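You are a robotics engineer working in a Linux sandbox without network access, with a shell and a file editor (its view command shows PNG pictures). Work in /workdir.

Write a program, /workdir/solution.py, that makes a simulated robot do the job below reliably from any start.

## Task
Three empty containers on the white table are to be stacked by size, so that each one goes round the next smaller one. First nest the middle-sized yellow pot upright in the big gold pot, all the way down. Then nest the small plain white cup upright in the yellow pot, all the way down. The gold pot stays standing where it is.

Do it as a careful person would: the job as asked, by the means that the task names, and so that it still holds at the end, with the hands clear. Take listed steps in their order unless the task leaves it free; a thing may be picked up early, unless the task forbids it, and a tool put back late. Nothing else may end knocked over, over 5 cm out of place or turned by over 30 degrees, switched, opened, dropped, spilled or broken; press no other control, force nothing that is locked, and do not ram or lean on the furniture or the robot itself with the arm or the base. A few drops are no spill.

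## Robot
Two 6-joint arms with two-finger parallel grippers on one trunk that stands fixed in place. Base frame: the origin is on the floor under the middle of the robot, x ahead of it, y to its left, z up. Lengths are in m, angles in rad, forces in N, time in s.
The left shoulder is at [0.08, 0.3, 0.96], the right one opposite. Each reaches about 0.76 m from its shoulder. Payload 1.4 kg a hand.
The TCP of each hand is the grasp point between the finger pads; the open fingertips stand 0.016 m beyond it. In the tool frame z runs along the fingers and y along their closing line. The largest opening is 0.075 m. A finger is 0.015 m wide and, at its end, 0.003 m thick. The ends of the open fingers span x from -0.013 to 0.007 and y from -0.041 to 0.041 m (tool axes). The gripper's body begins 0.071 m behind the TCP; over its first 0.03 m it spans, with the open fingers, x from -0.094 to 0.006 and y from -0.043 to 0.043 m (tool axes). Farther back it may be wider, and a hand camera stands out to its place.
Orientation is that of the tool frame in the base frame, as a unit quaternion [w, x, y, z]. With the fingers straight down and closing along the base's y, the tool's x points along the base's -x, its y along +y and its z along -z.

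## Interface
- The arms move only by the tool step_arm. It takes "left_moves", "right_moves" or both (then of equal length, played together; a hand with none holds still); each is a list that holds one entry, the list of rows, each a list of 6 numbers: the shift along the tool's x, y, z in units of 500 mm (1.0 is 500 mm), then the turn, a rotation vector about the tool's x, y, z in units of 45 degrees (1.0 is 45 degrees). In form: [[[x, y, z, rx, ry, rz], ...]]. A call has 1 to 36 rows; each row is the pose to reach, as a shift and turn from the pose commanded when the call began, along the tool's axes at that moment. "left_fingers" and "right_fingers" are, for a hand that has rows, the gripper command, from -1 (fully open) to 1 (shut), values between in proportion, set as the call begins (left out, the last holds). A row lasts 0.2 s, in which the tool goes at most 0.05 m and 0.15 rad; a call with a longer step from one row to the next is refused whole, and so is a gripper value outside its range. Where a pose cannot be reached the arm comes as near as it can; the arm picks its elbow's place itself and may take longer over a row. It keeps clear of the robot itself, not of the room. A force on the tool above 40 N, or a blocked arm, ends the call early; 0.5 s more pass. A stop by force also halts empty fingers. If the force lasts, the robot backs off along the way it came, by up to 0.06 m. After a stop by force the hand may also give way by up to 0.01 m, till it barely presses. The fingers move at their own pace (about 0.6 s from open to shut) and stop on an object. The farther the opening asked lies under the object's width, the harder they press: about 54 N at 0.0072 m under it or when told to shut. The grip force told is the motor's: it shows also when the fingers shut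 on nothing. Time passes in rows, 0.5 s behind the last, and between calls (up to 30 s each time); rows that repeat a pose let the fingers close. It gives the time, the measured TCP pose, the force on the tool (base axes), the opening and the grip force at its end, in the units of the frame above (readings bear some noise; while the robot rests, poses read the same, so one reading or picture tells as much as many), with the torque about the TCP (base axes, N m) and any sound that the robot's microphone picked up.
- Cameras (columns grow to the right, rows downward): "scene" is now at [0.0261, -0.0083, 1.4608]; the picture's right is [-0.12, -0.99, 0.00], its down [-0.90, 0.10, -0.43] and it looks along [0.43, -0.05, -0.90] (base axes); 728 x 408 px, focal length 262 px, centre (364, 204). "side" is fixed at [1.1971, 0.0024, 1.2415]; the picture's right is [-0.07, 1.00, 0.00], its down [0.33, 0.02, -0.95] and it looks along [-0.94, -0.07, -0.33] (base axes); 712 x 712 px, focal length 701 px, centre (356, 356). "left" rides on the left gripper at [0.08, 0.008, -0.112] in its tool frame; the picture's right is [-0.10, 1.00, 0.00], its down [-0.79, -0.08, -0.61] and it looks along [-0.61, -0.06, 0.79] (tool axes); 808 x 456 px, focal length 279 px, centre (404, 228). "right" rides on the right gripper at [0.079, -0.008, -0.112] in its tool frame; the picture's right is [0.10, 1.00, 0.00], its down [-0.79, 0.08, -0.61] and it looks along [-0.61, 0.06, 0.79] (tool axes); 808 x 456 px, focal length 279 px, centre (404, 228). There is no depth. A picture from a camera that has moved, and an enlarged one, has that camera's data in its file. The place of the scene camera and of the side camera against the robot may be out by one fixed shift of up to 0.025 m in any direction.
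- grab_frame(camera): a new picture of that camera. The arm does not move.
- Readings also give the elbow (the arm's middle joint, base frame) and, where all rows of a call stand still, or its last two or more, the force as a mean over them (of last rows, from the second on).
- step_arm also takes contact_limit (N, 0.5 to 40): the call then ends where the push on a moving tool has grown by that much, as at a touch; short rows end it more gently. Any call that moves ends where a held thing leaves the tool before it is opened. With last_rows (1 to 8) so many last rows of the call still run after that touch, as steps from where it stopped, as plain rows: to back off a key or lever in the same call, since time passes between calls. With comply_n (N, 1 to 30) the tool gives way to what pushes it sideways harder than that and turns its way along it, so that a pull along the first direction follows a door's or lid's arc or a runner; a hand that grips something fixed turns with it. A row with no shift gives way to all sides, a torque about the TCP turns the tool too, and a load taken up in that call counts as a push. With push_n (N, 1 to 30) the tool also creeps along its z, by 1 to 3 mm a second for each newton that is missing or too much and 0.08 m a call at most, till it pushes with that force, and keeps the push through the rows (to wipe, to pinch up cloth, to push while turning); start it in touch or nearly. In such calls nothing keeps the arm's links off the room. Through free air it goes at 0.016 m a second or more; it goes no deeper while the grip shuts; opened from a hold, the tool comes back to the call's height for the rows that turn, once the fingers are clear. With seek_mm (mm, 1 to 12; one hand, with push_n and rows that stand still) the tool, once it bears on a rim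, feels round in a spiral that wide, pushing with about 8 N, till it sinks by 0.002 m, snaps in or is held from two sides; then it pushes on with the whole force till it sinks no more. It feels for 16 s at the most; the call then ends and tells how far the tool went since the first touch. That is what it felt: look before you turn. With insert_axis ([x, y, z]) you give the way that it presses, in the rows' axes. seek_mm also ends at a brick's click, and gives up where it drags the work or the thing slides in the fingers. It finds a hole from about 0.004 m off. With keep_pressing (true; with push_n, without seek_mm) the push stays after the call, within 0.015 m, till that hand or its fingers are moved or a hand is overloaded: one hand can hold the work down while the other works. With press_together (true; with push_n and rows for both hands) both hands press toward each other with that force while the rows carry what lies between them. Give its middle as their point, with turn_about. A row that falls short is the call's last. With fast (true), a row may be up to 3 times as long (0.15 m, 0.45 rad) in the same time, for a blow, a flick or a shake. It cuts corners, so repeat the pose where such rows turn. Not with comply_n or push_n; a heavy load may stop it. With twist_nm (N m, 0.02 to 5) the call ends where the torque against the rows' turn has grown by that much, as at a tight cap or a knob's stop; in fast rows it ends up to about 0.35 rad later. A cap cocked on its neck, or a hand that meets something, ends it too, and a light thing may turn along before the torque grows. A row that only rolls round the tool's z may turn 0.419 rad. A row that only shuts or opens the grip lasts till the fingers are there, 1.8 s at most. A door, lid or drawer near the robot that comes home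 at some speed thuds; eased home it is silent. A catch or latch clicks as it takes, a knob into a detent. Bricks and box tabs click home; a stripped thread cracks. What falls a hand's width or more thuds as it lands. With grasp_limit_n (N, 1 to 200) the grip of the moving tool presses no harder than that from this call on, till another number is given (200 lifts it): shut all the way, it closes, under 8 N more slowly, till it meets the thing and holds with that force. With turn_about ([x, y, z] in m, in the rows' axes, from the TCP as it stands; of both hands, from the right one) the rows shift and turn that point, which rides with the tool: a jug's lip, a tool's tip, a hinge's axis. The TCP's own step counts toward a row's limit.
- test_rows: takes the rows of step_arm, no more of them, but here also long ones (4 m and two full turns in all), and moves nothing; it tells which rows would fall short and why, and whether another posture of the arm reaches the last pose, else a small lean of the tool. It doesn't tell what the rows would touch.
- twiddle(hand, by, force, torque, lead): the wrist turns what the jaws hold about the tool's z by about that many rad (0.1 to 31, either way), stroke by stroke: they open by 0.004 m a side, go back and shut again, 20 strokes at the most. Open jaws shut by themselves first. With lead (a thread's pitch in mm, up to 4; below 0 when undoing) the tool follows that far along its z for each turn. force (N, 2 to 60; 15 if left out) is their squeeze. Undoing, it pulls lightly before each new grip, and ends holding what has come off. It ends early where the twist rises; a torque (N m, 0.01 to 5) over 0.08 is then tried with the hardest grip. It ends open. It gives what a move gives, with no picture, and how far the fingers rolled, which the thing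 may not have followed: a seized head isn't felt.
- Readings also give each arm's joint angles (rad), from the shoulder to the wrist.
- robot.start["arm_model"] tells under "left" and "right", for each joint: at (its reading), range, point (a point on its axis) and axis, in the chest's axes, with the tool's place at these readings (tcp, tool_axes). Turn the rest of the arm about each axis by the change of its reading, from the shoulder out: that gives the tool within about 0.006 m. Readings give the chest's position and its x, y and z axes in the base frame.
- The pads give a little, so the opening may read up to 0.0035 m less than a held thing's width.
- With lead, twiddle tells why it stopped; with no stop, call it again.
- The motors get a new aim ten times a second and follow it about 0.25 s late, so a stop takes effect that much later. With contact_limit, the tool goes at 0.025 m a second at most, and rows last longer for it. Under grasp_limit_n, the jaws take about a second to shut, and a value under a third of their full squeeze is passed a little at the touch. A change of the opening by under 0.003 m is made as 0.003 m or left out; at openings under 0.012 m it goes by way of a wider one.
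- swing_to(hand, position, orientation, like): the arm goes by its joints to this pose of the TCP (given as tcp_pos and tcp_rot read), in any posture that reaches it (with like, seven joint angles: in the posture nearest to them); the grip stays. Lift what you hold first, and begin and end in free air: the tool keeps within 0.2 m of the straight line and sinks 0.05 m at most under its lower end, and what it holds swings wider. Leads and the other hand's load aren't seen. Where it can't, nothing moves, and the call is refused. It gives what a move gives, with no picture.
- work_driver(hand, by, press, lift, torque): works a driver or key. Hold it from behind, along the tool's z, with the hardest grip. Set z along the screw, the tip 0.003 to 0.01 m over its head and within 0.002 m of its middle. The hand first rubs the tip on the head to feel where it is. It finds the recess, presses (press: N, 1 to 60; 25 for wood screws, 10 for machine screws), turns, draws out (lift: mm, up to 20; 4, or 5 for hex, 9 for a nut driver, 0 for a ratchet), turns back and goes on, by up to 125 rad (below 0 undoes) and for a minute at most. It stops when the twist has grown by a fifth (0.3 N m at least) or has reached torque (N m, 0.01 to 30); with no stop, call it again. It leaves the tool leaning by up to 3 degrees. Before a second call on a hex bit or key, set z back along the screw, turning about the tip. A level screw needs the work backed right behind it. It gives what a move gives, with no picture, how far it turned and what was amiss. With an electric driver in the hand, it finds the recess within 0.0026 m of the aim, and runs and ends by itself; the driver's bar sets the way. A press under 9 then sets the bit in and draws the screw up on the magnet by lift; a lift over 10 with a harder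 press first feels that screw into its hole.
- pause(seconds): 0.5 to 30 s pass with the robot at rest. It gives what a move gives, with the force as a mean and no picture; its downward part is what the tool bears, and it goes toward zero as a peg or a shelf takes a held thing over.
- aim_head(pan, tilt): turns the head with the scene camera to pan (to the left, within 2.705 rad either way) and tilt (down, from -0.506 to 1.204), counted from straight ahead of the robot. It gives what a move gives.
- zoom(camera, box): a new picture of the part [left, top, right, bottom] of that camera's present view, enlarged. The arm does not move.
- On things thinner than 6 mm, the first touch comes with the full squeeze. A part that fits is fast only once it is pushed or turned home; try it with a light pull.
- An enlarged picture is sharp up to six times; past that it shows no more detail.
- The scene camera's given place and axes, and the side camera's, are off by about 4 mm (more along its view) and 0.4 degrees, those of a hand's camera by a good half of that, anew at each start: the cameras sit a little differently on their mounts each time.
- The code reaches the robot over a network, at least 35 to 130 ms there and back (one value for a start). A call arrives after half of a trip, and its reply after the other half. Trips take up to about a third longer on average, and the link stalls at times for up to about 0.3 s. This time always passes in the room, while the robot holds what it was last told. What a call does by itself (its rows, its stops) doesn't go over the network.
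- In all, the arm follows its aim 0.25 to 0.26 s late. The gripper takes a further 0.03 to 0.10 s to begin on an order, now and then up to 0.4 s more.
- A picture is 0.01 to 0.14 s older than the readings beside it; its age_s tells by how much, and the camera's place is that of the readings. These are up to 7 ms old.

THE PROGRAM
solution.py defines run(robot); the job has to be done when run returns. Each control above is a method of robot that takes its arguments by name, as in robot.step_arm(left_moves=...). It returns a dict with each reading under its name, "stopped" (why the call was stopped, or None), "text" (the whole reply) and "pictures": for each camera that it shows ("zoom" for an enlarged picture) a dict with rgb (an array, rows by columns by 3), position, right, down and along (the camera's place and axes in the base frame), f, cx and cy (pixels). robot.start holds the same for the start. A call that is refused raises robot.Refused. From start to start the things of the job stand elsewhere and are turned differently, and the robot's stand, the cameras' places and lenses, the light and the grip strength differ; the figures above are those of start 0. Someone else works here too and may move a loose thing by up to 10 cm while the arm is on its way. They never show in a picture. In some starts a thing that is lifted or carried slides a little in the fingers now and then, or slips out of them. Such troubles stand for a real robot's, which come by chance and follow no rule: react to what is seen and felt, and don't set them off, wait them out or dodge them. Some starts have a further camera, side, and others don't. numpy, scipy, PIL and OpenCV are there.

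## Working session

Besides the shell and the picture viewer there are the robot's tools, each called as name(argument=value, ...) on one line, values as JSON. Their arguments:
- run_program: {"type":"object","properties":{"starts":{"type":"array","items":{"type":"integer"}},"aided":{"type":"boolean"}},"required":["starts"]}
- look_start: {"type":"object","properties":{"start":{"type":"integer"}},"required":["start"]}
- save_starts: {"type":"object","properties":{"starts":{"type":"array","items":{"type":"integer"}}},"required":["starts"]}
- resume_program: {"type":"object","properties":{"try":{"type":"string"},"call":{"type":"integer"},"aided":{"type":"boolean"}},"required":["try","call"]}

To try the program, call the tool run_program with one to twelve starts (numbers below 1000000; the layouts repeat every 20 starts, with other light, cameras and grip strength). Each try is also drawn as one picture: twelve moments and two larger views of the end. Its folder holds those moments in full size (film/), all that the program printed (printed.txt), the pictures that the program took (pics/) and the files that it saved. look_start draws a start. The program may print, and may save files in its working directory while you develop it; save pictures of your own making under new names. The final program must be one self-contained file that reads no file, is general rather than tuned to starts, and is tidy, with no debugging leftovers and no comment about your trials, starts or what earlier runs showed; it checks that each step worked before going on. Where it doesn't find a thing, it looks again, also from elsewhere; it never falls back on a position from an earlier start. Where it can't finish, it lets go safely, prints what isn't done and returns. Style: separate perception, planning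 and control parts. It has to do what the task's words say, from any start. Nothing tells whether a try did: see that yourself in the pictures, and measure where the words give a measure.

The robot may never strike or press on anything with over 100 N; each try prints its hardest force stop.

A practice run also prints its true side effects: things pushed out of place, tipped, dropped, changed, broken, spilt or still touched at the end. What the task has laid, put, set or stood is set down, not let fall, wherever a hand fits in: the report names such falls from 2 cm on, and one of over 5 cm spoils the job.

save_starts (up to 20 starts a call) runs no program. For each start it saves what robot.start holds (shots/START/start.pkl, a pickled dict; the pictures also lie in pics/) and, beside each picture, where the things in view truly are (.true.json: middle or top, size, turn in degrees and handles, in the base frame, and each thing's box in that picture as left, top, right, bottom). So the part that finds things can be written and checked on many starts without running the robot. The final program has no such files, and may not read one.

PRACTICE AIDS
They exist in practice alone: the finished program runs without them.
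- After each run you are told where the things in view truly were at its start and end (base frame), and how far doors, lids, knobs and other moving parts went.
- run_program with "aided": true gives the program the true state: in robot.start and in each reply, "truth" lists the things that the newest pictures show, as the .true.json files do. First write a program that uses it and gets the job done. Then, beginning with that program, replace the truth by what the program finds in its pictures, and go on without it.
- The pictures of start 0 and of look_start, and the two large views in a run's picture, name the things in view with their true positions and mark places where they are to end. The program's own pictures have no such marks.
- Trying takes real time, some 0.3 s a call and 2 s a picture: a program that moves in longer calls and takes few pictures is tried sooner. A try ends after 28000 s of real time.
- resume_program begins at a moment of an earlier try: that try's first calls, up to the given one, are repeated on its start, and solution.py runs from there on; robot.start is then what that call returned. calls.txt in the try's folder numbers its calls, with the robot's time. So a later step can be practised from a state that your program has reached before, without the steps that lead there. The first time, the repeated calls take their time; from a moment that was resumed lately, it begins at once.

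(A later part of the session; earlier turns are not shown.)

View /workdir/runs/026_start77739/film.png

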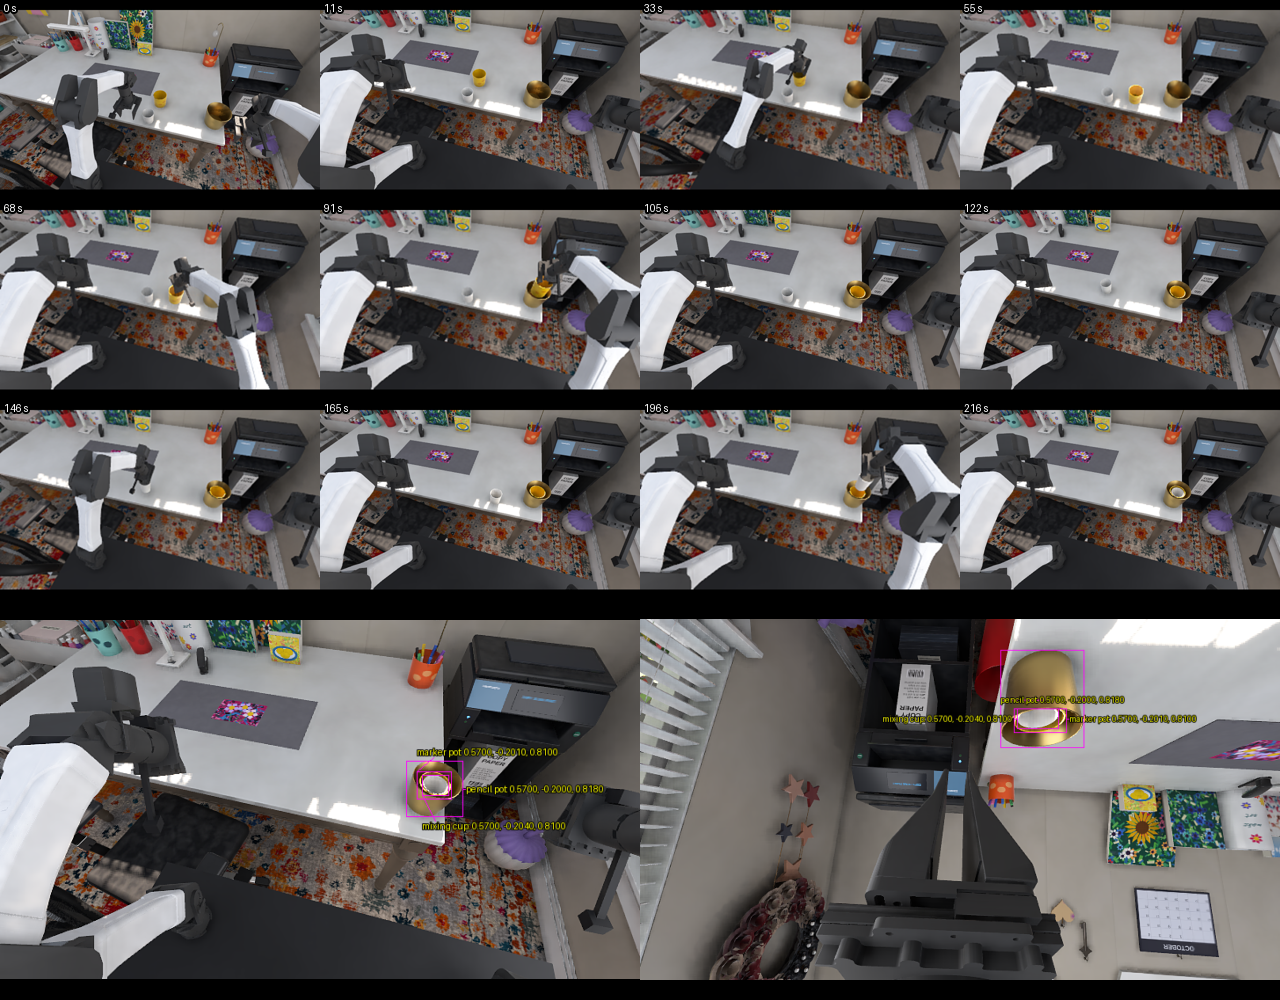

